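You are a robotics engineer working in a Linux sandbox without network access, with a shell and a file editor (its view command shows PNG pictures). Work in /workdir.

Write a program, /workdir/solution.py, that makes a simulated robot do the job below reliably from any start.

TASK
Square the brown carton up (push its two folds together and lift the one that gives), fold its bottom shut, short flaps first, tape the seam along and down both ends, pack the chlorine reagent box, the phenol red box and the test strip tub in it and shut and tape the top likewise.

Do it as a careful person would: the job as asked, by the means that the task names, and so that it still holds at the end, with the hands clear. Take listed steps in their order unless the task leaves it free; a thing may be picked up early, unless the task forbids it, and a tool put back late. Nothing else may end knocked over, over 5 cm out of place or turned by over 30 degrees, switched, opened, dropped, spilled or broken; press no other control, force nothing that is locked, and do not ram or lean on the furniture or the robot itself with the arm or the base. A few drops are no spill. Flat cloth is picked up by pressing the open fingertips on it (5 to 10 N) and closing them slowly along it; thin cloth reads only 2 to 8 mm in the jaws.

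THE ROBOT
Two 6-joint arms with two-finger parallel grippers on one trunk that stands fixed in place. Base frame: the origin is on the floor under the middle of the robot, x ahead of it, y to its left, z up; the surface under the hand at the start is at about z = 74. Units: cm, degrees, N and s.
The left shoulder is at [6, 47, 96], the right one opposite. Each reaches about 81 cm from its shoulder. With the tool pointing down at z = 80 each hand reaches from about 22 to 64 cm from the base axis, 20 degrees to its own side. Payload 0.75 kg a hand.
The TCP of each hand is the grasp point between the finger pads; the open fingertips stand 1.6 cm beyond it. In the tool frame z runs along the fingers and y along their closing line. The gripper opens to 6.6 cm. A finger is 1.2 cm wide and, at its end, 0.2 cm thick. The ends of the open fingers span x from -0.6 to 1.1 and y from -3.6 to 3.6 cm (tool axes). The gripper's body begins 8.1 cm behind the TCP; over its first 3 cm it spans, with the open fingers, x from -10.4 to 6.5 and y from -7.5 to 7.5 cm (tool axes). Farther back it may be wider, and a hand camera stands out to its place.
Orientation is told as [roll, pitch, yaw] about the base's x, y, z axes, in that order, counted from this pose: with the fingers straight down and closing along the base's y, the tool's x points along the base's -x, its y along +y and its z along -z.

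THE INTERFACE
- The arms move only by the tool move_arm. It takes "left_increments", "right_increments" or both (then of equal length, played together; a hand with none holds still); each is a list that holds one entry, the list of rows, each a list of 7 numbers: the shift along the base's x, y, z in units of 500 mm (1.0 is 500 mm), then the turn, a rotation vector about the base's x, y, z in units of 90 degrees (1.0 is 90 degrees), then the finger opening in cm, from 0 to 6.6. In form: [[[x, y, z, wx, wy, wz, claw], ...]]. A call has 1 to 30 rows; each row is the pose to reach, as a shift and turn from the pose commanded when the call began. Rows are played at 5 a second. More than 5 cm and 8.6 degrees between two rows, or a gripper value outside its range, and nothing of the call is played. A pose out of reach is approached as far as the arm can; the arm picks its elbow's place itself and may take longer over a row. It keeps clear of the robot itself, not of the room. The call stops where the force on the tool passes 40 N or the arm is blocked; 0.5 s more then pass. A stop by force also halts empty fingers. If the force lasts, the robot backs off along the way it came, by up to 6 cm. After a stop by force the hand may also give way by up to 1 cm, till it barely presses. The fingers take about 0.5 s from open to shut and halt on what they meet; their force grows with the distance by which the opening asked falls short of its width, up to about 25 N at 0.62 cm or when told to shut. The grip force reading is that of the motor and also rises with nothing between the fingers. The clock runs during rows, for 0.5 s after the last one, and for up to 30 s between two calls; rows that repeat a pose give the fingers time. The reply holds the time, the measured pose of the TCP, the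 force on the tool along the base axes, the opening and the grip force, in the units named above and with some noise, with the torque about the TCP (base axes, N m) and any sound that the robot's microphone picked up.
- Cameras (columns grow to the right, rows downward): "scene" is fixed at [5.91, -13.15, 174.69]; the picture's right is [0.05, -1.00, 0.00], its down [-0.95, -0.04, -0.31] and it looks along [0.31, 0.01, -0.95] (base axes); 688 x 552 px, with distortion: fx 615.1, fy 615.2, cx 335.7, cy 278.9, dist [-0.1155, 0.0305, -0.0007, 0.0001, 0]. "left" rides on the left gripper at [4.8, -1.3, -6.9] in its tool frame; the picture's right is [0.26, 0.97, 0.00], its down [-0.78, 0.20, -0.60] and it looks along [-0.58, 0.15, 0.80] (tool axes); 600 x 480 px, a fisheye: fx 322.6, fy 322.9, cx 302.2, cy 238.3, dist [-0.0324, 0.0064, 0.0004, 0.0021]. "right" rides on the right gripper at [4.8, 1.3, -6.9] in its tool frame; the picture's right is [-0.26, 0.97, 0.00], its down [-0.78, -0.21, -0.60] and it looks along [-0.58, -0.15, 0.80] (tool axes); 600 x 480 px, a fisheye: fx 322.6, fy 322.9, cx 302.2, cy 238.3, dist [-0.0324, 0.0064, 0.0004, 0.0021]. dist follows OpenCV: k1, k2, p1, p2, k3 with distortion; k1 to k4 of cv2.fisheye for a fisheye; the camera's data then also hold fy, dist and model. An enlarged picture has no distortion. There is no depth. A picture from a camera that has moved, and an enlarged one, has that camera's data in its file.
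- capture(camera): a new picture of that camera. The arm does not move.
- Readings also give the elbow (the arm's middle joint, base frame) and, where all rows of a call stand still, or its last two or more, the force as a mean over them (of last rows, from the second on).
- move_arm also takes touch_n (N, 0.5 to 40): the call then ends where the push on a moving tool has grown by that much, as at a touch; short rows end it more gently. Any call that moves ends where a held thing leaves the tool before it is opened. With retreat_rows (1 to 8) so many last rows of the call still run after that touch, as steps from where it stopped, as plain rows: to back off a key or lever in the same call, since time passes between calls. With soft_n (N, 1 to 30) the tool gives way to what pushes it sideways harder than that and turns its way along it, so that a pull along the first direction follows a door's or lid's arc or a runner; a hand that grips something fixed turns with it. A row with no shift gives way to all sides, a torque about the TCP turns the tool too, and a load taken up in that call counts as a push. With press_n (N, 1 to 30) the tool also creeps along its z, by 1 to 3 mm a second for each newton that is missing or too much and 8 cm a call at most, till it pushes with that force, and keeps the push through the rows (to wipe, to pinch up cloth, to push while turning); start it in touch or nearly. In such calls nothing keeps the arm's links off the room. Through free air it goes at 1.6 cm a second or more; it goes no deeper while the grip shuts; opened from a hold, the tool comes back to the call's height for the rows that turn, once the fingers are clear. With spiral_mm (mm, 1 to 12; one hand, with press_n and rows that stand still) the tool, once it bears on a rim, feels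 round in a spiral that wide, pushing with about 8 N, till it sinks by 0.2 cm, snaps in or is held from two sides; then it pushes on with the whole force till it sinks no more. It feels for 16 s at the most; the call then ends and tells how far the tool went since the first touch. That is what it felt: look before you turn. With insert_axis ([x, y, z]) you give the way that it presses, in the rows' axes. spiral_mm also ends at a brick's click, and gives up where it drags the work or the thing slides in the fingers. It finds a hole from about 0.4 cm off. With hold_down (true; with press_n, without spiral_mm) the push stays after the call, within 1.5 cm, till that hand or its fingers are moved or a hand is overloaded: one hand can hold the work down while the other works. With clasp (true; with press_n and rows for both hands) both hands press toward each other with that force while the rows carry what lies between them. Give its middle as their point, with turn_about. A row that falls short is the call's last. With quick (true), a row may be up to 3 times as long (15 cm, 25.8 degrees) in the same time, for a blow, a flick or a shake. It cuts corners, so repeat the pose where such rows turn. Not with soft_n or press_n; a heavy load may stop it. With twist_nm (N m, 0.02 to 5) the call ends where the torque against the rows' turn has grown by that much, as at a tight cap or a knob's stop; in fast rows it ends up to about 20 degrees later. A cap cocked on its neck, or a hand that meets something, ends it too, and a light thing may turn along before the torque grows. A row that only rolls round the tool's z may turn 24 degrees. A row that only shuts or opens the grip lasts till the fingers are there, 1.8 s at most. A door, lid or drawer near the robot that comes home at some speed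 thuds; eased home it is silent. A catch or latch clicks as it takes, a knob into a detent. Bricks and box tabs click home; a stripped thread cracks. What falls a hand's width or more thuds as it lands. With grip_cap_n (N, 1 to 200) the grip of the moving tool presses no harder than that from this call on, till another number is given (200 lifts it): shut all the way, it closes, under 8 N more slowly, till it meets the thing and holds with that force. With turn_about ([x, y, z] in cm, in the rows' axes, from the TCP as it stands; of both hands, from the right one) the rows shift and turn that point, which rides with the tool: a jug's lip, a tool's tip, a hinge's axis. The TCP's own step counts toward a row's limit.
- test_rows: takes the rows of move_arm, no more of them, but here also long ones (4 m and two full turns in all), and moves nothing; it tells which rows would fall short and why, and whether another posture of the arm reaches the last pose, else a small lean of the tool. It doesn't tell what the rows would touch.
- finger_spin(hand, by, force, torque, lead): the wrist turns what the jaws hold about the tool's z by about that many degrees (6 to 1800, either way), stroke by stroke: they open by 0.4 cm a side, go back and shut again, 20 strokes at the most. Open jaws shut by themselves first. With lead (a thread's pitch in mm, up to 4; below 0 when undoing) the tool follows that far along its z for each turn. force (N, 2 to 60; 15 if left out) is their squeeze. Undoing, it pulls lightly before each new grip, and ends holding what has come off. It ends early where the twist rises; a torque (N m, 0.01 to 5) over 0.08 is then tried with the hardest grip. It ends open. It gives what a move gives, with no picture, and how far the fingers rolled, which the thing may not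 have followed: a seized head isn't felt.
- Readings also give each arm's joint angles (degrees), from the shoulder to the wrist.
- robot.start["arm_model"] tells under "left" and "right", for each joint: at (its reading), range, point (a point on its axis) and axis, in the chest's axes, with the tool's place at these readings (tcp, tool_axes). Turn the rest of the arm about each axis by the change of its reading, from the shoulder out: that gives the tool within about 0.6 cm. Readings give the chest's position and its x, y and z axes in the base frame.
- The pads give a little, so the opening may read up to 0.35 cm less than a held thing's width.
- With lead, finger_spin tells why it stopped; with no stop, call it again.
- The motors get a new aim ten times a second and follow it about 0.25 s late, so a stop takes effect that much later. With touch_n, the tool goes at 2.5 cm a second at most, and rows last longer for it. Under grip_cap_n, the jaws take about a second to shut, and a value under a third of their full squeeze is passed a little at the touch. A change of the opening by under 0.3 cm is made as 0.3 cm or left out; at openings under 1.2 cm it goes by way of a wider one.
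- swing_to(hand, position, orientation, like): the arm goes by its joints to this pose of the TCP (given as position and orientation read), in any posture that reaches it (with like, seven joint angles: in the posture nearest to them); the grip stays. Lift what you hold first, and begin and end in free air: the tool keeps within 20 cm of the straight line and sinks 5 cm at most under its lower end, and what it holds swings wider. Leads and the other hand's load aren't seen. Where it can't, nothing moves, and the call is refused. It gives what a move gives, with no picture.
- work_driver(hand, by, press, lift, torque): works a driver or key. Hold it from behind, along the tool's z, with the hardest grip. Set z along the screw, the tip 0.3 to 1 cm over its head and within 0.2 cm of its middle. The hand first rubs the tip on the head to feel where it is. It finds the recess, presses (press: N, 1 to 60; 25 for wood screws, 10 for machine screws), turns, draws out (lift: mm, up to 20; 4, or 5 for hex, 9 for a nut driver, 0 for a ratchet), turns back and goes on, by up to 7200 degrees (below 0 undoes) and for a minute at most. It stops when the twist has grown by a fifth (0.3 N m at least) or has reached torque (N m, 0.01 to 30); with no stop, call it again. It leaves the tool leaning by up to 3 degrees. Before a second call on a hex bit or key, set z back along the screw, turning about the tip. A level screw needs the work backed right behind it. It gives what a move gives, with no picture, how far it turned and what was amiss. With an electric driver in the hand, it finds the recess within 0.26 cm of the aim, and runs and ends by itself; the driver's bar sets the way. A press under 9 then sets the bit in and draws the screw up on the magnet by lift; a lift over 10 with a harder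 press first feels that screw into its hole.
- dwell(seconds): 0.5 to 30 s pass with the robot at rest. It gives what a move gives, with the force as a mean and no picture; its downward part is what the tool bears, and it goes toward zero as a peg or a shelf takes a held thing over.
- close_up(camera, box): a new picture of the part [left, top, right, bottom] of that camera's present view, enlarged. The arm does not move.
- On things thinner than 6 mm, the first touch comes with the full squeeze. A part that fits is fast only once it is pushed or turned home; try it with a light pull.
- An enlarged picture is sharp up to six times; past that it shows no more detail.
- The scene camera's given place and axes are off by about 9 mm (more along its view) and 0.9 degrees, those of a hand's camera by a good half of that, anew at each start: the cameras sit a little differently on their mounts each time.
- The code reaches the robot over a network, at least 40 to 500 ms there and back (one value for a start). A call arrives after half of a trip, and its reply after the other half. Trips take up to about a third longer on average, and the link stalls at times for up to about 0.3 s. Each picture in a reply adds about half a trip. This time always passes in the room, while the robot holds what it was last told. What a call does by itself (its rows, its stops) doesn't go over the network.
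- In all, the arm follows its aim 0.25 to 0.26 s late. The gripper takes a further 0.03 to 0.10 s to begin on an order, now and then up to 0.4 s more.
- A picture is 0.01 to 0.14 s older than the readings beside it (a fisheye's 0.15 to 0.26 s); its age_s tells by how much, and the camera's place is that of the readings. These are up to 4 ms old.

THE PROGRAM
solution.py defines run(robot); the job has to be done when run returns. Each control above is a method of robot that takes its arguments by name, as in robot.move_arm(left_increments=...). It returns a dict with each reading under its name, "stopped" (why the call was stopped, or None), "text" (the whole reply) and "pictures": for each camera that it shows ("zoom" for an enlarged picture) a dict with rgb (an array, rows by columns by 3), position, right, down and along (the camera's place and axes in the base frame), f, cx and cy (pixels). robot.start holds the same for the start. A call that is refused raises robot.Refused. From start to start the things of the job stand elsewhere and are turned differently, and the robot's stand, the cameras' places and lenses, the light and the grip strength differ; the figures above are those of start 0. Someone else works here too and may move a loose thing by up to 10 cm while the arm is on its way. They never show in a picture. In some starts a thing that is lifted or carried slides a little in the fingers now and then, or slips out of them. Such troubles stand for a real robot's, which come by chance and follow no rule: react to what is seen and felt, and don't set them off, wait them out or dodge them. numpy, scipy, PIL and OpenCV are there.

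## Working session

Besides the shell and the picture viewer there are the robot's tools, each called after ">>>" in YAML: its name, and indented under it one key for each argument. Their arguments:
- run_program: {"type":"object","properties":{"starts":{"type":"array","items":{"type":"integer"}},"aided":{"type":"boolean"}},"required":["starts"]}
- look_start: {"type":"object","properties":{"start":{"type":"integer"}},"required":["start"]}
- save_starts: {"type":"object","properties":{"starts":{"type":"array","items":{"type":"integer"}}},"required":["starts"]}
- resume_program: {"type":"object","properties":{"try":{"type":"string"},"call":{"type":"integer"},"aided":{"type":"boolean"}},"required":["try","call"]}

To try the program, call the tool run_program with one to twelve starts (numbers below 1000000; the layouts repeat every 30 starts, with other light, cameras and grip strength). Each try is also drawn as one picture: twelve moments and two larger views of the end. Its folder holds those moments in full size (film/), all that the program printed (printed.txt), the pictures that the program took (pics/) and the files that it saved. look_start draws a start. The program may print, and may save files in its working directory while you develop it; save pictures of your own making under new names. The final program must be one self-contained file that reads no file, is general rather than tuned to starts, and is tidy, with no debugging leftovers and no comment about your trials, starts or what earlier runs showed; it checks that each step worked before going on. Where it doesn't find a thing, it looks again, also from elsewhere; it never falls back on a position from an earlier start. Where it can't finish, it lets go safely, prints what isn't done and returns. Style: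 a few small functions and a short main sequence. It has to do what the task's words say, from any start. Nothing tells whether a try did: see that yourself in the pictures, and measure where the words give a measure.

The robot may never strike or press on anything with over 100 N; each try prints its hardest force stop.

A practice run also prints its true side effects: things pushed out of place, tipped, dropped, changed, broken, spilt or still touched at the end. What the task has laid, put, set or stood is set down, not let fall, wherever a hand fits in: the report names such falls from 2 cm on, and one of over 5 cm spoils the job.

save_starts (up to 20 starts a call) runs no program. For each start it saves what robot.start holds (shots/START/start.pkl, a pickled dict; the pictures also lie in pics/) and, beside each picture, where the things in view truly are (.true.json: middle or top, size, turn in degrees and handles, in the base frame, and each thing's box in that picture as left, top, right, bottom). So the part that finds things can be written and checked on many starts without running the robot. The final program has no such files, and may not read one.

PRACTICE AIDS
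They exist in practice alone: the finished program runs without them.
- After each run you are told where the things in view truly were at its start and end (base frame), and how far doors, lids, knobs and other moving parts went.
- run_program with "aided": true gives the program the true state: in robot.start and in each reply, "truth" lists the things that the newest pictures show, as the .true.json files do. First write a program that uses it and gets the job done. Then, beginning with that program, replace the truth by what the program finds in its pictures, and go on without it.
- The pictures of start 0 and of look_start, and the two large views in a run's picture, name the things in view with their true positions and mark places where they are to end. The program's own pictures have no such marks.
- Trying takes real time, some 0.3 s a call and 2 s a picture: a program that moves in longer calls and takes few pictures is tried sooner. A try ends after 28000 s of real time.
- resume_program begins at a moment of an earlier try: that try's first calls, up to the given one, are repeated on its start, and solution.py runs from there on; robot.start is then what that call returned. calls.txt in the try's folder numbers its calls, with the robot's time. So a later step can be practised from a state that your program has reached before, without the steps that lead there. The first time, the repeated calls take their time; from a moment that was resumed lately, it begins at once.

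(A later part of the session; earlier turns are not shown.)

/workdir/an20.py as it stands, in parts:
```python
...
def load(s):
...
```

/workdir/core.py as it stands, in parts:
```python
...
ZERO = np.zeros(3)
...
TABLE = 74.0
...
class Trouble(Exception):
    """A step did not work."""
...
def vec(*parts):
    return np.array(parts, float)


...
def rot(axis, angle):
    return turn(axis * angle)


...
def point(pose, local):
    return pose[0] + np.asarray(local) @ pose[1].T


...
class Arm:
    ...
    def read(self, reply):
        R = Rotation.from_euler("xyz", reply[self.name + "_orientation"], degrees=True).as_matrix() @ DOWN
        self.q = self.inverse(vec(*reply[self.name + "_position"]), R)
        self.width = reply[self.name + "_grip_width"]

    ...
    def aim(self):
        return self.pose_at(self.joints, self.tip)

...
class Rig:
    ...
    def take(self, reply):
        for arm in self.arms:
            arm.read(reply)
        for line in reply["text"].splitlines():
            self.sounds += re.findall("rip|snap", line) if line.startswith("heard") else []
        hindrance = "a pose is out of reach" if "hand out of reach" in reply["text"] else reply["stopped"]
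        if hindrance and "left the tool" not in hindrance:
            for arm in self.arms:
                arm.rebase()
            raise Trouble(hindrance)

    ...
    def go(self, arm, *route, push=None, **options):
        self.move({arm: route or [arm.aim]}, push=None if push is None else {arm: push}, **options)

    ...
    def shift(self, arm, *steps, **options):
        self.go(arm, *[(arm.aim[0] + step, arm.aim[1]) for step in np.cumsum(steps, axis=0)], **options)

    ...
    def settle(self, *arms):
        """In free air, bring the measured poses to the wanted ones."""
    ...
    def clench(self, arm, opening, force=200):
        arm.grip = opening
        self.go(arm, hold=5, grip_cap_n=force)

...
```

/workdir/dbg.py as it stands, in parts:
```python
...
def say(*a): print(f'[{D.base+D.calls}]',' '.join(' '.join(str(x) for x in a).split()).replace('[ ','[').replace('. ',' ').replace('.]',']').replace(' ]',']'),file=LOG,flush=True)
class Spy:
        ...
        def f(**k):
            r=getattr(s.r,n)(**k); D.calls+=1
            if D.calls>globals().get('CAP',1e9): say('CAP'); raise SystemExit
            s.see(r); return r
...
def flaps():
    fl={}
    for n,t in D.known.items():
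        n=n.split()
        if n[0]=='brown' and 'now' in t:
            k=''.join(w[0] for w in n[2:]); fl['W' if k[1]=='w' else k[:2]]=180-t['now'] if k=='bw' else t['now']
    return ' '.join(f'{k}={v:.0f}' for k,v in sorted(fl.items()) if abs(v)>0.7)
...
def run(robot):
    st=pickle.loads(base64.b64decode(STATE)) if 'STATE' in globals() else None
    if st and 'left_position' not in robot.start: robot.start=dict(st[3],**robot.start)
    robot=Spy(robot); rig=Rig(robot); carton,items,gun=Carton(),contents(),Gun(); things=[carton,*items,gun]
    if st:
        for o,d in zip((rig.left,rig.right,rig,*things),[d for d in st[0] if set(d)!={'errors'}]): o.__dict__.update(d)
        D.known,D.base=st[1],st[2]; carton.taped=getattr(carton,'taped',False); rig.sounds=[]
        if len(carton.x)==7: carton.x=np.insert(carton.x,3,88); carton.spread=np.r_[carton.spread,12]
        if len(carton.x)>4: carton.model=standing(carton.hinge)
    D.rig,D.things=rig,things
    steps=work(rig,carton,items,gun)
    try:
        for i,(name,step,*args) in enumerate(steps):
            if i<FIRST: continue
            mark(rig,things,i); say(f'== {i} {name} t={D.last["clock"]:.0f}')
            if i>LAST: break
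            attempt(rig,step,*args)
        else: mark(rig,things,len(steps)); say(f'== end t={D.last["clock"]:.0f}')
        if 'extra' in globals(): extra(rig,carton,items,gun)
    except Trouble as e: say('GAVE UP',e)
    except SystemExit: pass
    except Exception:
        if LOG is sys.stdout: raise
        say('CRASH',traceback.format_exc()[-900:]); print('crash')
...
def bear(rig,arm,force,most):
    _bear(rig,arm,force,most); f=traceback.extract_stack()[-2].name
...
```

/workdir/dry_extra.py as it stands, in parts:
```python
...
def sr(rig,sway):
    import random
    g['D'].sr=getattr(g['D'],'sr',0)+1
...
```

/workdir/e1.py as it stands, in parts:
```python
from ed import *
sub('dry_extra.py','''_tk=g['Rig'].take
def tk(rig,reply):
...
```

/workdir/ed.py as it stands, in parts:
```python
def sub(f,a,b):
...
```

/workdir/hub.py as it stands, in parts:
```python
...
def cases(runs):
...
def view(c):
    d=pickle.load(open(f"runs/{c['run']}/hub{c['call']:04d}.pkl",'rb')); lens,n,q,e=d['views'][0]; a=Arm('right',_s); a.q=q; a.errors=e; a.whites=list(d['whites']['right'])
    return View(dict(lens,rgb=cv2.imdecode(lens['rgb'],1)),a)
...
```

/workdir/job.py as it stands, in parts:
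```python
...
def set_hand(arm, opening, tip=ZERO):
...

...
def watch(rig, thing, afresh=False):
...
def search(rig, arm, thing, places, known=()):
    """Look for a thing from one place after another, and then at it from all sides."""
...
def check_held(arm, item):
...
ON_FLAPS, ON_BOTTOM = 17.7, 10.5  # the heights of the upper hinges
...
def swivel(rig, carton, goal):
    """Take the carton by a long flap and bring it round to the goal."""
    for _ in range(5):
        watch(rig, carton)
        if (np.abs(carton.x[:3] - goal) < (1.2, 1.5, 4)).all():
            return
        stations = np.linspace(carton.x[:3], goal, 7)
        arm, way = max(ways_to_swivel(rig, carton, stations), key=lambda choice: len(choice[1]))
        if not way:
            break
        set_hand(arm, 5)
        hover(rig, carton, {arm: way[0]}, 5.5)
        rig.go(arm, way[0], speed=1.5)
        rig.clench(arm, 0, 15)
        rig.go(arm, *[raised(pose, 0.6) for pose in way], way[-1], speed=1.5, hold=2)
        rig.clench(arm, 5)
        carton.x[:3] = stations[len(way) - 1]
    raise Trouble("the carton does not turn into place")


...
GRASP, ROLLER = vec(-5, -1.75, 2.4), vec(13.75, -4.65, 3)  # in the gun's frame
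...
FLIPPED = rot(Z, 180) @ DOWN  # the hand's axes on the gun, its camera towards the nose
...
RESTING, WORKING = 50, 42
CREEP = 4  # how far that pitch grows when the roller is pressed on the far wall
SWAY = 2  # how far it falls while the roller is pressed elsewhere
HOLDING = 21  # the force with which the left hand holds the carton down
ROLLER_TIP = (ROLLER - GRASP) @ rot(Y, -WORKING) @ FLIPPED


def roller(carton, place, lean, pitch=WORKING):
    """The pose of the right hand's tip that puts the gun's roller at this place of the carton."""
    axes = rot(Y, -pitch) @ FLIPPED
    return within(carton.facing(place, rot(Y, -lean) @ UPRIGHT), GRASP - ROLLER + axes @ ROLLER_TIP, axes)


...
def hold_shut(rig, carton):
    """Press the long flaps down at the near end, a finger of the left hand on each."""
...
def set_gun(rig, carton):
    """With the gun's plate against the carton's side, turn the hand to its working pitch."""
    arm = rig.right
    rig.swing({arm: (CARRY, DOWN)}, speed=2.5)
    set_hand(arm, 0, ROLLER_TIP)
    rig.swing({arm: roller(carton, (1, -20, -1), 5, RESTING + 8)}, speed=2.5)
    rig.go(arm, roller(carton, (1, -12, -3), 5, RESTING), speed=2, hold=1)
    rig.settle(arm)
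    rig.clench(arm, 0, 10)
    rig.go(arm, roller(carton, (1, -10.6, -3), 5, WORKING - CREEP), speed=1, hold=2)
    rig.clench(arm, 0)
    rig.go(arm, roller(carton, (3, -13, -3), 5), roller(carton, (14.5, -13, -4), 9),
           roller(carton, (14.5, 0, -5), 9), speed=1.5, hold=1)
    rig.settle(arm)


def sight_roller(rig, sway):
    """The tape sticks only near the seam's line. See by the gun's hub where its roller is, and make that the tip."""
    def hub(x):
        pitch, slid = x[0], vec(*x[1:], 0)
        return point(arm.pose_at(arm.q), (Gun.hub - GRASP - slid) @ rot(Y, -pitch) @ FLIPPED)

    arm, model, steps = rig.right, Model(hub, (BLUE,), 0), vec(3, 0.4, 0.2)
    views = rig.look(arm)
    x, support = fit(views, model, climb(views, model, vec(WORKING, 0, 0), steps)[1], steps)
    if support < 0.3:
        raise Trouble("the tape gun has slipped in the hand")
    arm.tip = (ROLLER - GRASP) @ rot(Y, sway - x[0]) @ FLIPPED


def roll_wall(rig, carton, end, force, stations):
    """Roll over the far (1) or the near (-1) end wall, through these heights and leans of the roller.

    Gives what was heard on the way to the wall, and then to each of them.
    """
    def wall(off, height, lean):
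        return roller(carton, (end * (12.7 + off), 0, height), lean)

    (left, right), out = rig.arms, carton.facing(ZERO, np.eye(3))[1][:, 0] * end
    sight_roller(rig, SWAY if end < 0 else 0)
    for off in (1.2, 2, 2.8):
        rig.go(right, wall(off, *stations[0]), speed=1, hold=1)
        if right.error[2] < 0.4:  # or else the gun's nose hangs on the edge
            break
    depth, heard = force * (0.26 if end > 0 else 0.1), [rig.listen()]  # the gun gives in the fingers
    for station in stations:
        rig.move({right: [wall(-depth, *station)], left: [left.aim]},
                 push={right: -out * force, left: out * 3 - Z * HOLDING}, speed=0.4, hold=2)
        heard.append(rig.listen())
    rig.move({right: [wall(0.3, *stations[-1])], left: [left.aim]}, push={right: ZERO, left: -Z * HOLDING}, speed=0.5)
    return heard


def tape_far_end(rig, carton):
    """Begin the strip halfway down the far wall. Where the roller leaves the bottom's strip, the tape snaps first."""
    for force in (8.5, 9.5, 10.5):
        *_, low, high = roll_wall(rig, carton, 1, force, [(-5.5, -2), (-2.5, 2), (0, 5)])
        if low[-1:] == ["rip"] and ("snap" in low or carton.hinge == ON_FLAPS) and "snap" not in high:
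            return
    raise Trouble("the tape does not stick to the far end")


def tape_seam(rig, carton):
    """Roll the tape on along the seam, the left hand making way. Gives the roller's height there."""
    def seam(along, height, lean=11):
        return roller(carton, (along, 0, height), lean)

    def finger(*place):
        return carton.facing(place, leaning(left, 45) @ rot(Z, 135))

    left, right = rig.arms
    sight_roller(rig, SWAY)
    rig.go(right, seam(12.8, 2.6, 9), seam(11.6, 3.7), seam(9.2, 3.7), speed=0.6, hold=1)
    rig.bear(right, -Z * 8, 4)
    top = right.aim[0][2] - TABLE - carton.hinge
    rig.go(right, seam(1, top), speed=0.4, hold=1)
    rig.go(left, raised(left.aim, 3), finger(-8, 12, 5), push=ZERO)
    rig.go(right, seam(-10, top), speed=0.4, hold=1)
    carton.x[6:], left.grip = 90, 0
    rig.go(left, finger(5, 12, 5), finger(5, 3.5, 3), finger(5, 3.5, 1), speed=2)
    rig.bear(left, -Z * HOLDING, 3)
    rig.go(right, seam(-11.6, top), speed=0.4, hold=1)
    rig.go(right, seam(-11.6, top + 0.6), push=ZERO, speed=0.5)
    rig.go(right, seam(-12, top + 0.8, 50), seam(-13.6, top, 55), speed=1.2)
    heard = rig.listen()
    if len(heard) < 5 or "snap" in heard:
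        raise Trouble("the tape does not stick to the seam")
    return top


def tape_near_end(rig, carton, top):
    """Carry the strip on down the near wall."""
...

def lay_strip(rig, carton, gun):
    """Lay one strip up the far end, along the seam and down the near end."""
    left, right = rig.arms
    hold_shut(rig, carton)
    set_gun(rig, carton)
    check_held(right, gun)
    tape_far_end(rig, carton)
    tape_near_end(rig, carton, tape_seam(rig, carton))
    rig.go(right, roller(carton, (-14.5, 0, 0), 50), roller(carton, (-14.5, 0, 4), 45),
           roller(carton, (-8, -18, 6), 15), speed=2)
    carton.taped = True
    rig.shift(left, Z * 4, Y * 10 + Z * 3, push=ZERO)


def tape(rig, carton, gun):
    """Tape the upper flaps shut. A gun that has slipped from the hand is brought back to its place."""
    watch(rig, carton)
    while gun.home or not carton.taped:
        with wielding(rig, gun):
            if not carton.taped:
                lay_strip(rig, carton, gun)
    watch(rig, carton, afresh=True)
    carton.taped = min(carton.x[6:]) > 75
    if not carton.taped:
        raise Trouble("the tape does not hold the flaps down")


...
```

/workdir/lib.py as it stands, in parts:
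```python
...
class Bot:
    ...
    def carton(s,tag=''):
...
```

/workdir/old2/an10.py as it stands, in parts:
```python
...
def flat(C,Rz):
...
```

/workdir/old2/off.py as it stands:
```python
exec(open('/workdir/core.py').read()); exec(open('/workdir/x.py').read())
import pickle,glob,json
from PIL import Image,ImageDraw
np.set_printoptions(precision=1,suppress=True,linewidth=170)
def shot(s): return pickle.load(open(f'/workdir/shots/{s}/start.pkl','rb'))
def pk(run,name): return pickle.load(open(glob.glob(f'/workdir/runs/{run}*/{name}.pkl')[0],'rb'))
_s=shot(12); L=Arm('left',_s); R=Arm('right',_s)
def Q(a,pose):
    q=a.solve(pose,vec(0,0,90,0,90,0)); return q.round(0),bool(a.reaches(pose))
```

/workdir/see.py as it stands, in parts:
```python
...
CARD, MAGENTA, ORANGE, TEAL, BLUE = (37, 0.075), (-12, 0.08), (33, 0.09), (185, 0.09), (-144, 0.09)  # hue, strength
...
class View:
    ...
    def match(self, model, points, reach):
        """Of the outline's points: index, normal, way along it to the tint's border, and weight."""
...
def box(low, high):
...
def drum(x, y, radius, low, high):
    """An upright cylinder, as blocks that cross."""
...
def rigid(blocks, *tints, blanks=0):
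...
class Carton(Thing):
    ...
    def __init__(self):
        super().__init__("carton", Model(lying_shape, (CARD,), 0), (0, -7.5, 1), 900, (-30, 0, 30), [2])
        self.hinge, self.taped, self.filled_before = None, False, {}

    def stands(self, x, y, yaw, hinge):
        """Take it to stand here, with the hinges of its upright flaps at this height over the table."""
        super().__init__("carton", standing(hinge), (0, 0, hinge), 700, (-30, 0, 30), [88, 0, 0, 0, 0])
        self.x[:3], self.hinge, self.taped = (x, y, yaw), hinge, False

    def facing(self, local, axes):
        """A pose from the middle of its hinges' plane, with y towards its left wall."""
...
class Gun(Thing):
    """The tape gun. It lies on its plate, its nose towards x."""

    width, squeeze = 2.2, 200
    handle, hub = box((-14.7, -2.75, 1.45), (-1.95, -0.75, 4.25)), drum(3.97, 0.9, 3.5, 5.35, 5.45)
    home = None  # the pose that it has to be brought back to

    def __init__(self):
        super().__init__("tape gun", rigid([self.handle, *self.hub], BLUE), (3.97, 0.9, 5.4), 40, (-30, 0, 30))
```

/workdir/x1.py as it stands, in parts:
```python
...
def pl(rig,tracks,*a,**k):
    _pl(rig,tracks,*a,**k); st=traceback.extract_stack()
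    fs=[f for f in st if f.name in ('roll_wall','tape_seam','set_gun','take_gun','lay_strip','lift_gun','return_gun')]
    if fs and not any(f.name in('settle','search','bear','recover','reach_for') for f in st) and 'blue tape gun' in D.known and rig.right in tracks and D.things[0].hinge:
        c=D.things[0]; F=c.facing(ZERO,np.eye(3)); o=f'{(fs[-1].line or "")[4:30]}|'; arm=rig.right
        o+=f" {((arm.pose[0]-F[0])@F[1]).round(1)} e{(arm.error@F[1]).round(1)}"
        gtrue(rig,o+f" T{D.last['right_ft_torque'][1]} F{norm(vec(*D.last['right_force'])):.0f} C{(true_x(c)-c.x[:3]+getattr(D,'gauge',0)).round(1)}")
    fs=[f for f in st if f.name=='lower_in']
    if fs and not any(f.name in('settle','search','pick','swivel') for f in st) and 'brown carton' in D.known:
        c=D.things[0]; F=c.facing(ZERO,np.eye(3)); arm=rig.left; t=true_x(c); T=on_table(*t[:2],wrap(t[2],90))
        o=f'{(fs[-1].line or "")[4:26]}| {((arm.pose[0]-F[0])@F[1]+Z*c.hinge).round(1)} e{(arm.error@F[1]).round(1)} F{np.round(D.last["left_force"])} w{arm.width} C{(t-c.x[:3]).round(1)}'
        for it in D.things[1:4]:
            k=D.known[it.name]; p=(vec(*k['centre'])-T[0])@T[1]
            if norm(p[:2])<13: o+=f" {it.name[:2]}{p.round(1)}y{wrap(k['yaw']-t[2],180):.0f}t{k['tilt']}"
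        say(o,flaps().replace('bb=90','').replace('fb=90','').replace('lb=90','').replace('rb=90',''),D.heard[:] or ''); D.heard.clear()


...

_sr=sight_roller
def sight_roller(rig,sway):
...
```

View /workdir/v/m.jpg

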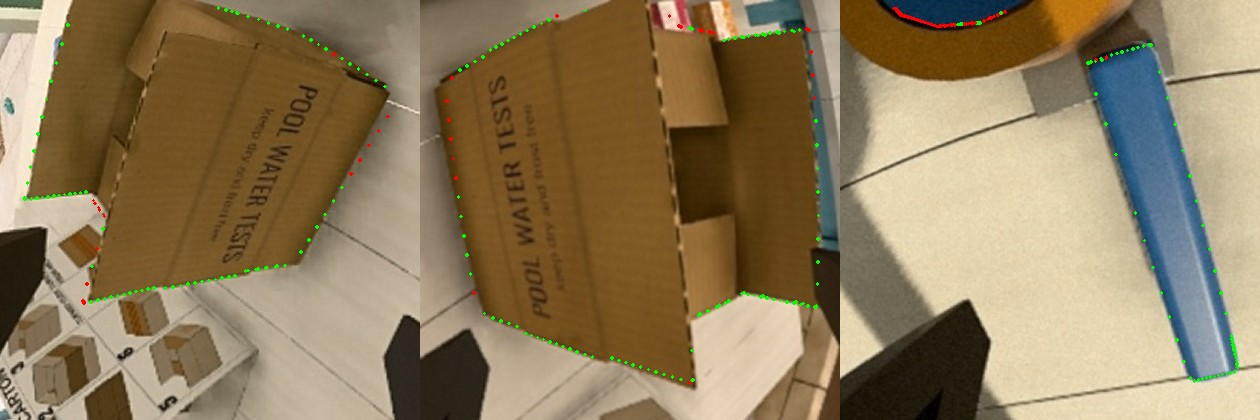

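```bash
cd /workdir; cat > an62.py <<'E'
exec(open('hub.py').read())
for c in cases(['127']):
    if c['tip'][0]>14.2 or c['run']=='127_start2':
        k=pickle.load(open(f"runs/{c['run']}/hub{c['call']:04d}.pkl",'rb'))['known']; fl={}
        for n,t in k.items():
            n=n.split()
            if n[0]=='brown' and 'now' in t: fl[''.join(w[0] for w in n[2:])[:2]]=t['now']
        top=k['brown carton']['centre'][2]<82; e='t' if top else 'b'
        L=[l for l in open(f"runs/{c['run']}/log.txt") if re.match(r'\[\d+\]',l) and c['call']<int(l[1:l.index(']')])<=c['call']+6 and '-depth' in l][:3]
        o=[]
        for l in L:
            m=re.search(r'e\[(.*?)\].*C\[(.*?)\] p(\d+) k(-?\d+) .*ro \[(.*?)\] w([\d.]+)(.*)',l); f=lambda s:np.array(s.split(),float); C,ro=f(m[2]),f(m[5])
            o.append((ro[0]-C[0],ro[1]-C[1]-C[2]*.21,ro[2],int(m[4]),''.join(w[0] for w in re.findall('rip|snap',m[7])) or '-'))
        if o and c['tip'][0]>0: print(c['run'][9:],c['call'],e,fl['lw'],[fl[a+e] for a in 'fblr'],'x%.1f'%o[1][0],'y',*['%.1f'%a[1] for a in o],'z%.1f'%o[0][2],'k',o[1][3],*[a[4] for a in o])
E
python3 an62.py
```

```text
0 364 b 90.5 [90.3, 90.3, 90.0, 90.0] x12.7 y -0.0 0.2 0.2 z-6.5 k 10 - r rr
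0 462 b 90.7 [90.2, 90.3, 90.0, 90.0] x12.8 y 1.0 1.2 1.0 z-6.8 k 9 - r rr
0 627 b 90.6 [90.3, 90.3, 90.0, 90.0] x13.0 y -0.1 -0.0 -0.1 z-7.0 k 11 - r rr
1 377 b 90.1 [87.3, 85.9, 89.5, 89.5] x12.8 y -0.2 -0.2 0.2 z-6.8 k 10 - r rr
1 521 b 88.9 [90.3, 89.6, 90.0, 90.1] x12.7 y -0.3 -0.6 -0.4 z-6.6 k 9 - r rr
10 376 b 89.3 [90.3, 90.2, 90.0, 90.0] x12.6 y 0.2 0.2 0.5 z-6.5 k 11 - r r
10 460 b 89.2 [90.3, 90.3, 90.0, 90.0] x13.0 y 0.7 0.3 0.7 z-6.4 k 11 - r r
10 870 t 89.5 [90.0, 90.3, 90.0, 90.0] x12.9 y 0.1 0.1 0.0 z-6.2 k 10 r rsr r
10 961 t 89.5 [90.3, 90.3, 90.0, 90.0] x12.8 y 0.2 -0.1 0.1 z-6.4 k 10 r rsr r
11 594 b 88.4 [88.5, 88.1, 89.6, 89.6] x12.8 y -0.0 -0.2 -0.2 z-7.0 k 6 - r r
11 677 b 87.5 [89.7, 89.7, 89.7, 89.7] x13.0 y -1.0 -1.1 -0.7 z-6.9 k 7 - r r
12 408 b 89.5 [90.3, 90.2, 90.5, 90.4] x12.8 y 0.0 0.1 0.3 z-6.8 k 8 - r r
16 364 b 89.7 [89.6, 89.0, 89.7, 89.7] x12.8 y -0.2 -0.2 -0.1 z-6.7 k 7 - r r
16 877 t 89.8 [90.0, 90.3, 90.0, 90.0] x12.8 y 0.1 -0.1 -0.1 z-6.5 k 8 r rsr rr
2 374 b 89.7 [90.3, 89.9, 90.0, 90.0] x12.8 y -0.5 -0.8 -0.5 z-6.9 k 11 - - -
2 380 b 89.5 [90.3, 90.0, 90.0, 90.0] x12.7 y -0.5 -0.3 -0.3 z-7.5 k 10 - - -
2 386 b 89.6 [90.2, 89.9, 89.9, 89.9] x12.9 y -0.7 -0.9 -0.5 z-8.0 k 12 - - -
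2 460 b 89.2 [90.3, 90.1, 90.0, 90.0] x12.6 y -0.4 -0.3 -0.5 z-6.2 k 10 - r -
2 894 t 89.4 [89.7, 90.2, 89.9, 89.9] x12.9 y -0.1 -0.2 -0.3 z-6.3 k 10 r rsr r
4 462 b 90.4 [90.3, 89.4, 90.0, 90.0] x12.6 y 0.4 0.5 0.6 z-6.6 k 7 - r r
4 927 t 90.2 [89.9, 90.3, 90.0, 90.0] x12.8 y 0.0 -0.4 -0.6 z-6.2 k 7 r rsrr r
6 421 b 90.3 [89.1, 88.1, 89.6, 89.6] x12.7 y 0.0 -0.1 -0.1 z-6.4 k 7 - r r
6 755 t 90.6 [89.4, 90.3, 90.0, 90.0] x12.9 y -0.3 -0.2 -0.1 z-6.4 k 8 r rsr r
8 406 b 90.5 [90.3, 89.9, 90.0, 90.0] x12.7 y 0.1 -0.1 0.1 z-6.7 k 10 - r rr
8 637 b 90.4 [90.3, 90.0, 90.0, 90.0] x12.5 y -0.1 -0.6 -0.2 z-6.6 k 8 - r r
9 369 b 90.1 [90.1, 89.7, 89.8, 89.8] x12.8 y -0.2 -0.4 0.2 z-6.7 k 8 - r r
9 688 t 90.3 [89.7, 90.3, 90.0, 90.0] x12.8 y 0.1 -0.1 -0.0 z-6.8 k 9 r rsr rr
```

```bash
cd /workdir; for s in 0 1 2 4 6 8 9 10 11 12 16; do echo "$s: $(grep -E 'wall\(off|wall\(-depth' runs/127_start$s/log.txt | grep -E '\| \[(1[0-9]|[89])[. ]' | head -$([ $s = 2 ] && echo 20 || echo 4) | sed -E "s/.* e\[(-?[0-9.]+) .* T([-0-9.]+) F([0-9]+) .* k(-?[0-9]+) .* w([0-9.]+)(.*)/e\1 T\2 k\4 w\5\6;/; s/['\[]//g; s/\]//; s/ip//g" | tr '\n' ' ')"; done; grep -o "'right_grip_force[^,]*" -r runs/127_start2/*.txt | head -2; head -c 600 runs/127_start2/calls.txt; ls runs/127_start2 | grep -v pkl
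```

```text
0: e0 T-0.1 k-0 w2.2; e-0.7 T-0.98 k10 w2.45; e-0.8 T-0.77 k10 w2.45 r; e-1 T-0.66 k10 w2.45 r, r; 
1: e0.1 T-0.17 k-1 w2.19; e-0.8 T-0.91 k8 w2.45; e-1.4 T-0.92 k10 w2.47 r; e-1.5 T-0.84 k9 w2.47 r, r; 
2: e0.2 T-0.06 k-1 w2.18; e-1 T-0.97 k11 w2.52; e-1.1 T-0.99 k11 w2.52; e-1.2 T-0.83 k10 w2.52; e-0.3 T-0.04 k0 w2.18; e-0.9 T-1.13 k10 w2.52; e-1.2 T-1.03 k10 w2.55; e-1.4 T-0.76 k11 w2.55; e-0.1 T-0.12 k0 w2.18; e-1.5 T-1.02 k12 w2.63; e-1.9 T-0.79 k12 w2.63; e-2 T-0.65 k12 w2.6; e0 T-0.11 k-1 w2.18; e-1.2 T-0.73 k10 w2.52; e-1.3 T-0.6 k10 w2.52 r; e-1.3 T-0.81 k10 w2.52; e0.4 T-0.12 k-0 w2.18; e-0.9 T-0.83 k9 w2.46 r; e-1.1 T-0.74 k10 w2.46 r, snap, r; e-1.1 T-0.69 k9 w2.46 r; 
4: e0.2 T-0.14 k-1 w2.17; e0.1 T-1.1 k7 w2.38; e-0.1 T-1.2 k7 w2.38 r; e-0.3 T-1.01 k7 w2.38 r; 
6: e0.2 T-0.13 k-0 w2.17; e-0.1 T-1.01 k7 w2.34; e-0.4 T-0.9 k7 w2.34 r; e-0.5 T-1.07 k7 w2.34 r; 
8: e0 T-0.16 k-0 w2.18; e-0.9 T-1.18 k10 w2.47; e-1.1 T-1.08 k10 w2.47 r; e-1.2 T-0.88 k10 w2.47 r, r; 
9: e0.1 T-0.1 k-1 w2.18; e-0.3 T-1.0 k8 w2.42; e-0.5 T-1.16 k8 w2.42 r; e-0.7 T-0.93 k8 w2.42 r; 
10: e0 T-0.11 k-0 w2.2; e-1.3 T-0.79 k11 w2.49; e-1.5 T-0.85 k11 w2.49 r; e-1.6 T-0.69 k11 w2.49 r; 
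11: e-0 T-0.15 k-1 w2.16; e-0 T-1.19 k6 w2.32; e-0.4 T-0.91 k6 w2.32 r; e-0.6 T-0.99 k6 w2.32 r; 
12: e0.2 T-0.18 k-1 w2.19; e-0.3 T-1.1 k8 w2.39; e-0.5 T-0.89 k8 w2.39 r; e-0.7 T-0.88 k8 w2.39 r; 
16: e0 T-0.14 k-1 w2.18; e-0.4 T-1.01 k7 w2.38; e-0.5 T-0.85 k7 w2.38 r; e-0.6 T-1.08 k7 w2.38 r; 
1 3.8 s move_arm
2 5.4 s move_arm
3 5.5 s capture
4 7.3 s move_arm
5 7.4 s capture
6 9.2 s move_arm
7 9.3 s capture
8 14.6 s move_arm
9 20.0 s move_arm
10 20.0 s capture
11 22.5 s move_arm
12 22.5 s capture
13 24.2 s move_arm
14 24.3 s capture
15 28.2 s move_arm
16 28.2 s capture
17 31.3 s move_arm
18 31.3 s capture
19 36.2 s move_arm
20 36.3 s capture
21 38.5 s move_arm
22 38.6 s capture
23 42.7 s move_arm
24 42.7 s capture
25 44.4 s move_arm
26 44.5 s capture
27 51.1 s move_arm
28 51.9 s move_arm
29 56.3 s move_arm
30 56.3 s capture
31 60.0 s move_arm
32 60.1 s capture
33 62.5 s move_arm
34 a00.png
a01.png
a02.png
a03.png
a04.png
a05.png
calls.txt
film
film.png
log.txt
pics
printed.txt
solution.py
```

```bash
cd /workdir; cat > an63.py <<'E'
exec(open('hub.py').read())
o=[]
for c in cases(['127']):
    if c['tip'][0]>14.2 and not c['stale']: o.append((round(c['ro'][1]-c['C'][1]-c['C'][2]*.21,1),c['run'][9:],int(c['p']),c['d'][2]))
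print(sorted(o)); a=np.array([x[0] for x in o]); print(a.mean(),a.std())
E
python3 an63.py | sed 's/np.float64//g; s/[()'"'"']//g' | cut -c1-1200; ./tl 127_start16 348 364 | cut -c1-110;  ./tl 127_start0 535 557 | cut -c1-110
```

```text
[-2.0, 16, 39, -0.2, -1.9, 0, 32, 1.7, -1.9, 0, 38, -0.3, -1.8, 1, 39, 0.0, -1.8, 11, 37, 0.4, -1.8, 2, 39, -0.0, -1.8, 6, 39, -0.2, -1.7, 10, 38, -0.6, -1.7, 10, 40, -0.7, -1.7, 11, 39, -0.6, -1.7, 12, 39, -0.0, -1.7, 8, 39, -0.2, -1.6, 10, 39, -0.7, -1.6, 10, 40, -0.3, -1.6, 4, 40, -0.2, -1.6, 8, 39, -0.5, -1.5, 16, 40, -0.6, -1.5, 2, 40, -0.4, -1.5, 2, 40, -0.2, -1.5, 4, 39, -0.4, -1.4, 0, 39, -0.3, -1.4, 0, 41, -0.0, -1.4, 1, 39, -0.2, -1.4, 10, 40, -0.7, -1.4, 8, 40, -0.2, -1.4, 9, 39, 0.4, -1.3, 0, 38, -0.0, -1.3, 1, 39, -0.2, -1.3, 1, 40, -0.4, -1.3, 2, 39, -0.2, -1.3, 6, 39, -0.4, -1.3, 8, 39, -0.4, -1.3, 8, 40, -0.6, -1.2, 4, 41, -0.5, -1.2, 8, 39, -0.3, -1.2, 9, 39, 0.1, -1.1, 0, 40, -0.3, -1.1, 11, 38, -0.1, -1.1, 4, 40, -0.3, -0.9, 0, 40, -0.2, -0.9, 8, 39, -0.1, -0.5, 0, 41, -0.2, -0.5, 16, 43, -0.3, -0.1, 16, 44, -0.7, -0.1, 8, 43, -0.4]
-1.3622222222222222 0.4228416508911995
[353] [11 -41.8 9.5] e[0.3 0.2 0.2] F4 C[-0 0.4 1.1] p49 k-1 ro [-2.5 -41.4 -4.1] w2.18
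[354] [0.8 -25.1 -0.1] e[-0.2 0 -0] F8 C[-0 0.4 1.1] p48 k-0 ro [0.6 -23.5 -0.8] w2.18
[355] [0.9 -14.3 -2.6] e[-0.1 0.3 0.1] F9 C[-0 0.4 1.1] p49 k-0 ro [0.7 -12.6 -3] w2.18
[359] [1.1 -14.6 -2.7] e[0.2 -0 0] F9 C[-0 0.4 1.1] p48 k-1 ro [0.8 -13 -3.1] w2.18
[360] [1.1 -9.6 -3.2] e[0.1 -0.3 -0.2] F2 C[-0 0.4 1.1] p40 k-0 ro [0.9 -10.5 -3.4] w2.18
[361] [1.1 -9.6 -3.2] e[0.1 -0.3 -0.2] F5 C[-0 0.4 1.1] p40 k-1 ro [0.6 -10.3 -3.3] w2.18
[362] [14.3 0.1 -5] e[-0.2 0.1 0] F13 C[-0 0.4 1.1] p43 k0 ro [14.2 0.2 -5.3] w2.18
[364] [41.5 -0.4 -0.3] s0.35 tip[14.5 -0.2 -5] C[-0 0.4 1.1] p43 k-0 ro [14.3 0.1 -5.3] w2.18
[543] [11.8 -45.2 10] e[0.1 -0.1 0.7] F9 C[-0 -0.1 0.6] p58 k-0 ro [1.8 -44.3 -6.9] w2.16
[544] [0.8 -25.6 -0.3] e[-0.1 -0.5 -0.2] F8 C[-0 -0.1 0.6] p61 k-1 ro [0.8 -18.4 -2.4] w2.16
[545] [1.2 -15.3 -2.7] e[0.2 -0.7 0.1] F8 C[-0 -0.1 0.6] p52 k-1 ro [0.8 -10.8 -4.1] w2.2
[549] [0.6 -14.5 -2.8] e[-0.4 0.1 -0] F11 C[-0 -0.1 0.6] p48 k-1 ro [0.2 -11.2 -4.1] w2.2
[550] [0.9 -9.6 -3] e[-0.1 -0.4 0] F9 C[-0 -0.1 0.6] p32 k-1 ro [0.3 -11.4 -3.9] w2.2
[551] [0.9 -9.5 -2.9] e[-0.1 -0.3 0.1] F8 C[-0 -0.1 0.6] p32 k-1 ro [0.6 -11.3 -3.9] w2.16
[552] [14.5 -0.2 -4.9] e[-0 -0.2 0.1] F14 C[-0 -0.1 0.8] p32 k-1 ro [14 -1.9 -6] w2.16
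[556] [45.1 -0 0.1] s0.01 tip[14.6 -0.1 -5.1] C[-0 -0.1 0.8] p32 k-1 ro [14.1 -1.8 -6.2] w2.16
[557] [14.2 0.2 6.4] e[-0.3 0.2 0.4] F20 C[-0.2 0.1 -0] p32 k-1 ro [13.6 -1.6 5.3] w2.16
```

```bash
cd /workdir; cp job.py old2/job_127.py; python3 - <<'E'
from ed import *
import re
s=open('job.py').read()
a=s.index('def sight_roller'); b=s.index('def roll_wall'); s=s[:a]+s[b:]
s=s.replace('    sight_roller(rig, SWAY if end < 0 else 0)\n','').replace('    sight_roller(rig, SWAY)\n','').replace('SWAY = 2  # how far it falls while the roller is pressed elsewhere\n','')
open('job.py','w').write(s)
sub('see.py','''    handle, hub = box((-14.7, -2.75, 1.45), (-1.95, -0.75, 4.25)), drum(3.97, 0.9, 3.5, 5.35, 5.45)
    home = None  # the pose that it has to be brought back to

    def __init__(self):
        super().__init__("tape gun", rigid([self.handle, *self.hub], BLUE), (3.97, 0.9, 5.4), 40, (-30, 0, 30))''','''    home = None  # the pose that it has to be brought back to

    def __init__(self):
        handle, hub = box((-14.7, -2.75, 1.45), (-1.95, -0.75, 4.25)), drum(3.97, 0.9, 3.5, 5.35, 5.45)
        super().__init__("tape gun", rigid([handle, *hub], BLUE), (3.97, 0.9, 5.4), 40, (-30, 0, 30))''')
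sub('see.py','width, squeeze = 2.2, 200','proof, width, squeeze = 0.48, 2.2, 200')
sub('see.py','self.hinge, self.taped, self.filled_before = None, False, {}','self.hinge, self.taped, self.passes, self.filled_before = None, False, 0, {}')
sub('see.py','self.x[:3], self.hinge, self.taped = (x, y, yaw), hinge, False','self.x[:3], self.hinge, self.taped, self.passes = (x, y, yaw), hinge, False, 0')
sub('job.py','''    for _ in range(5):
        watch(rig, carton)
        if (np.abs(carton.x[:3] - goal) < (1.2, 1.5, 4)).all():''','''    for slack in (1, 1.2, 1.6, 2, 2.4):
        watch(rig, carton)
        if (np.abs(carton.x[:3] - goal) < slack * vec(1.2, 1.5, 4)).all():''')
sub('job.py','''HOLDING = 21  # the force with which the left hand holds the carton down
ROLLER_TIP = (ROLLER - GRASP) @ rot(Y, -WORKING) @ FLIPPED
''','''HOLDING = 21  # the force with which the left hand holds the carton down
ASIDES = 1.3, 1.8, 0.8  # how far to the left the roller is aimed, for it gives to the right; in turn from pass to pass


def roller_tip(aside=0):
    return (ROLLER + Z * aside - GRASP) @ rot(Y, -WORKING) @ FLIPPED
''')
sub('job.py','axes @ ROLLER_TIP, axes)','axes @ roller_tip(), axes)')
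sub('job.py','set_hand(arm, 0, ROLLER_TIP)','set_hand(arm, 0, roller_tip())')
sub('job.py','''    rig.clench(arm, 0)
    rig.go(arm, roller(carton, (3, -13, -3), 5), roller(carton, (14.5, -13, -4), 9),
           roller(carton, (14.5, 0, -5), 9), speed=1.5, hold=1)
    rig.settle(arm)
''','''    rig.clench(arm, 0)
    rig.go(arm, roller(carton, (3, -13, -3), 5), roller(carton, (14.5, -13, -4), 9), speed=1.5)


def clear_gun(rig, carton):
    """Take the gun up and off to the right, and only then let go of the flaps."""
    (left, right), (middle, axes) = rig.arms, carton.facing(ZERO, np.eye(3))
    along, across, height = (right.aim[0] - middle) @ axes
    out = [(point((middle, axes), (1.12 * along, across, z)), right.aim[1]) for z in (height + 0.5, 4.5)]
    rig.go(right, *out, roller(carton, (along / 2, -18, 6), 15), push=ZERO, speed=2)
    rig.shift(left, Z * 6, Y * 10 + Z, push=ZERO)
''')
s=open('job.py').read()
a=s.index('def tape_far_end'); b=s.index('def tape_seam')
s=s[:a]+'''def tape_far_end(rig, carton):
    """Begin the strip halfway down the far wall. Where the roller leaves the bottom's strip, the tape snaps first."""
    rig.go(rig.right, roller(carton, (14.5, 0, -5), 9), speed=1.5, hold=1)
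    rig.settle(rig.right)
    *_, low, high = roll_wall(rig, carton, 1, 8.5, [(-5.5, -2), (-2.5, 2), (0, 5)])
    if low[-1:] != ["rip"] or "snap" in high or ("snap" not in low and carton.hinge == ON_BOTTOM):
        raise Trouble("the tape does not stick to the far end")


'''+s[b:]
a=s.index('def lay_strip'); b=s.index('def tape(')
s=s[:a]+'''def lay_strip(rig, carton, gun):
    """Lay one strip up the far end, along the seam and down the near end."""
    hold_shut(rig, carton)
    set_gun(rig, carton)
    rig.right.tip = roller_tip(ASIDES[carton.passes % len(ASIDES)])
    carton.passes += 1
    try:
        check_held(rig.right, gun)
        tape_far_end(rig, carton)
        tape_near_end(rig, carton, tape_seam(rig, carton))
        carton.taped = True
    finally:
        clear_gun(rig, carton)


'''+s[b:]
open('job.py','w').write(s)
sub('job.py','''    rig.bear(right, -Z * 8, 4)
    top =''','''    flatten(rig)
    top =''')
sub('job.py','''def tape_seam(''','''def flatten(rig):
    """Press the roller on the flaps. Held loosely, the gun turns back till its roller lies flat."""
    arm = rig.right
    rig.bear(arm, -Z * 8, 4)
    rig.clench(arm, 0, 10)
    rig.clench(arm, 0)


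def tape_seam(''')
s=open('x1.py').read(); s=s[:s.index('_sr=sight_roller')].replace("'tape_seam',","'tape_seam','flatten','clear_gun','tape_far_end',"); open('x1.py','w').write(s)
s=open('dry_extra.py').read(); s=s[:s.index('def sr(')]; open('dry_extra.py','w').write(s)
sub('dbg.py',"carton.taped=getattr(carton,'taped',False);","carton.taped=getattr(carton,'taped',False); carton.passes=getattr(carton,'passes',0);")
E
cat > x14.py <<'E'
def lay_strip(rig,carton,gun):
    left,right=rig.arms; hold_shut(rig,carton)
    def seam(along,height,lean=11): return roller(carton,(along,0,height),lean)
    for cap,press in ((10,8),(5,8),(14,11)):
        say('VARIANT',cap,press); right.tip=ZERO; set_gun(rig,carton); right.tip=roller_tip(1.3)
        try: tape_far_end(rig,carton)
        except Trouble as e: say(e)
        rig.go(right, seam(12.8, 2.6, 9), seam(11.6, 3.7), seam(9.2, 3.7), speed=0.6, hold=1)
        rig.bear(right,-Z*press,4); rig.go(right)
        rig.clench(right,0,cap)
        rig.clench(right,0,cap)
        rig.clench(right,0)
        top = right.aim[0][2] - TABLE - carton.hinge
        rig.go(right, seam(1, top), speed=0.4, hold=1)
        rig.go(right, seam(1, 4.5), roller(carton,(0,-18,6),15),push=ZERO,speed=2)
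    raise SystemExit
E
python3 mk.py -r 127_start10 7 -c 200 x1.py x14.py | head -3 | cut -c1-200
```

```text
resume 127_start10 call 326
10 dry ['[326] == 7 tape the bottom t=0']
 
```

```bash
cd /workdir && cat x14.py && ls runs | tail -15 && wc -l core.py see.py job.py main.py solution.py
```

```text
def lay_strip(rig,carton,gun):
    left,right=rig.arms; hold_shut(rig,carton)
    def seam(along,height,lean=11): return roller(carton,(along,0,height),lean)
    for cap,press in ((10,8),(5,8),(14,11)):
        say('VARIANT',cap,press); right.tip=ZERO; set_gun(rig,carton); right.tip=roller_tip(1.3)
        try: tape_far_end(rig,carton)
        except Trouble as e: say(e)
        rig.go(right, seam(12.8, 2.6, 9), seam(11.6, 3.7), seam(9.2, 3.7), speed=0.6, hold=1)
        rig.bear(right,-Z*press,4); rig.go(right)
        rig.clench(right,0,cap)
        rig.clench(right,0,cap)
        rig.clench(right,0)
        top = right.aim[0][2] - TABLE - carton.hinge
        rig.go(right, seam(1, top), speed=0.4, hold=1)
        rig.go(right, seam(1, 4.5), roller(carton,(0,-18,6),15),push=ZERO,speed=2)
    raise SystemExit
124_start25
125_start25
126_start25
127_start0
127_start1
127_start10
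127_start11
127_start12
127_start16
127_start2
127_start4
127_start5
127_start6
127_start8
127_start9
   332 core.py
   340 see.py
   816 job.py
    32 main.py
  1702 solution.py
  3222 total
```

>>> resume_program:
  try: "127_start10"
  call: 326
  aided: true

```text
start 10: the program ran to its end; ended at 836 s after 131 calls; force stops 0; side effects: none; picture: runs/128_start10/film.png
truly, at the start (base frame, cm): brown carton middle [37.4, -16.8, 74.2], turned -74.0 degrees; chlorine reagent box middle [41.1, 5.3, 75.7], turned -152.0 degrees; brown carton inside top [33.1, -18.0, 81.8], turned -74.0 degrees; phenol red box middle [46.9, 21.6, 75.5], turned 42.0 degrees; test strip tub middle [53.6, 12.3, 76.2], turned -175.0 degrees; brown carton left wall middle [36.4, -13.5, 74.8], turned to 2.0 degrees (shut 90.0, open 0.0); brown carton back wall middle [41.5, -31.3, 75.1], turned to 178.0 degrees (shut 90.0, open 0.0); brown carton front bottom flap middle [28.8, -19.2, 74.2], turned to 0.0 degrees (shut 90.0, open 0.0); brown carton left bottom flap middle [28.3, -15.8, 74.8], turned to 0.0 degrees (shut 90.0, open 0.0); brown carton front top flap middle [45.9, -14.4, 74.2], turned to 0.0 degrees (shut 90.0, open 0.0); brown carton left top flap middle [44.6, -11.2, 74.8], turned to 0.0 degrees (shut 90.0, open 0.0); brown carton back bottom flap middle [32.9, -33.7, 75.1], turned to 0.0 degrees (shut 90.0, open 0.0); brown carton back top flap middle [50.0, -28.9, 75.1], turned to 0.0 degrees (shut 90.0, open 0.0); leaflet middle [76.0, -24.2, 87.3], turned -90.0 degrees
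truly, at the end (base frame, cm): brown carton middle [33.8, -13.4, 86.6], turned -5.0 degrees; chlorine reagent box middle [26.5, 15.9, 75.7], turned 0.0 degrees; brown carton inside top [34.4, -5.8, 91.1], turned -5.0 degrees; phenol red box middle [26.3, 26.1, 75.5], turned 0.0 degrees; test strip tub middle [55.1, 26.3, 76.2], turned -171.0 degrees; brown carton left bottom flap middle [27.2, -5.2, 91.3], turned to 90.0 degrees (shut 90.0, open 0.0); brown carton front bottom flap middle [34.1, -9.6, 91.7], turned to 90.3 degrees (shut 90.0, open 0.0); brown carton back bottom flap middle [35.1, -1.9, 91.7], turned to 90.2 degrees (shut 90.0, open 0.0); blue tape gun middle [43.2, -60.9, 76.9], turned 31.0 degrees; brown carton left wall middle [23.4, -4.8, 86.6], turned to 88.8 degrees (shut 90.0, open 0.0); brown carton right bottom flap middle [41.9, -6.4, 91.3], turned to 90.0 degrees (shut 90.0, open 0.0); brown carton back wall middle [35.4, 1.9, 86.6], turned to 91.2 degrees (shut 90.0, open 0.0); brown carton right wall middle [45.7, -6.7, 86.6], turned to 88.8 degrees (shut 90.0, open 0.0); brown carton front top flap middle [33.8, -13.4, 77.8], turned to 1.1 degrees (shut 90.0, open 0.0); brown carton right top flap middle [45.7, -6.8, 78.2], turned to -0.0 degrees (shut 90.0, open 0.0)
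truly, parts that move: brown carton left wall turns from 90 (shut) to 0 (open) degrees: 2 at the start, 2 to 128.2 on the way, 88.8 at the end; brown carton back wall turns from 90 (shut) to 0 (open) degrees: 178 at the start, 51.8 to 178 on the way, 91.2 at the end; brown carton front bottom flap turns from 90 (shut) to 0 (open) degrees: 0 at the start, -1.3 to 90.3 on the way, 90.3 at the end; brown carton left bottom flap turns from 90 (shut) to 0 (open) degrees: 0 at the start, 0 to 144.8 on the way, 90 at the end; brown carton front top flap turns from 90 (shut) to 0 (open) degrees: 0 at the start, -3 to 4.1 on the way, 1.1 at the end; brown carton left top flap turns from 90 (shut) to 0 (open) degrees: 0 at the start, 0 to 0 on the way, 0 at the end; brown carton back bottom flap turns from 90 (shut) to 0 (open) degrees: 0 at the start, -0.7 to 90.3 on the way, 90.2 at the end; brown carton back top flap turns from 90 (shut) to 0 (open) degrees: 0 at the start, -0.7 to 2.8 on the way, 0.9 at the end
```

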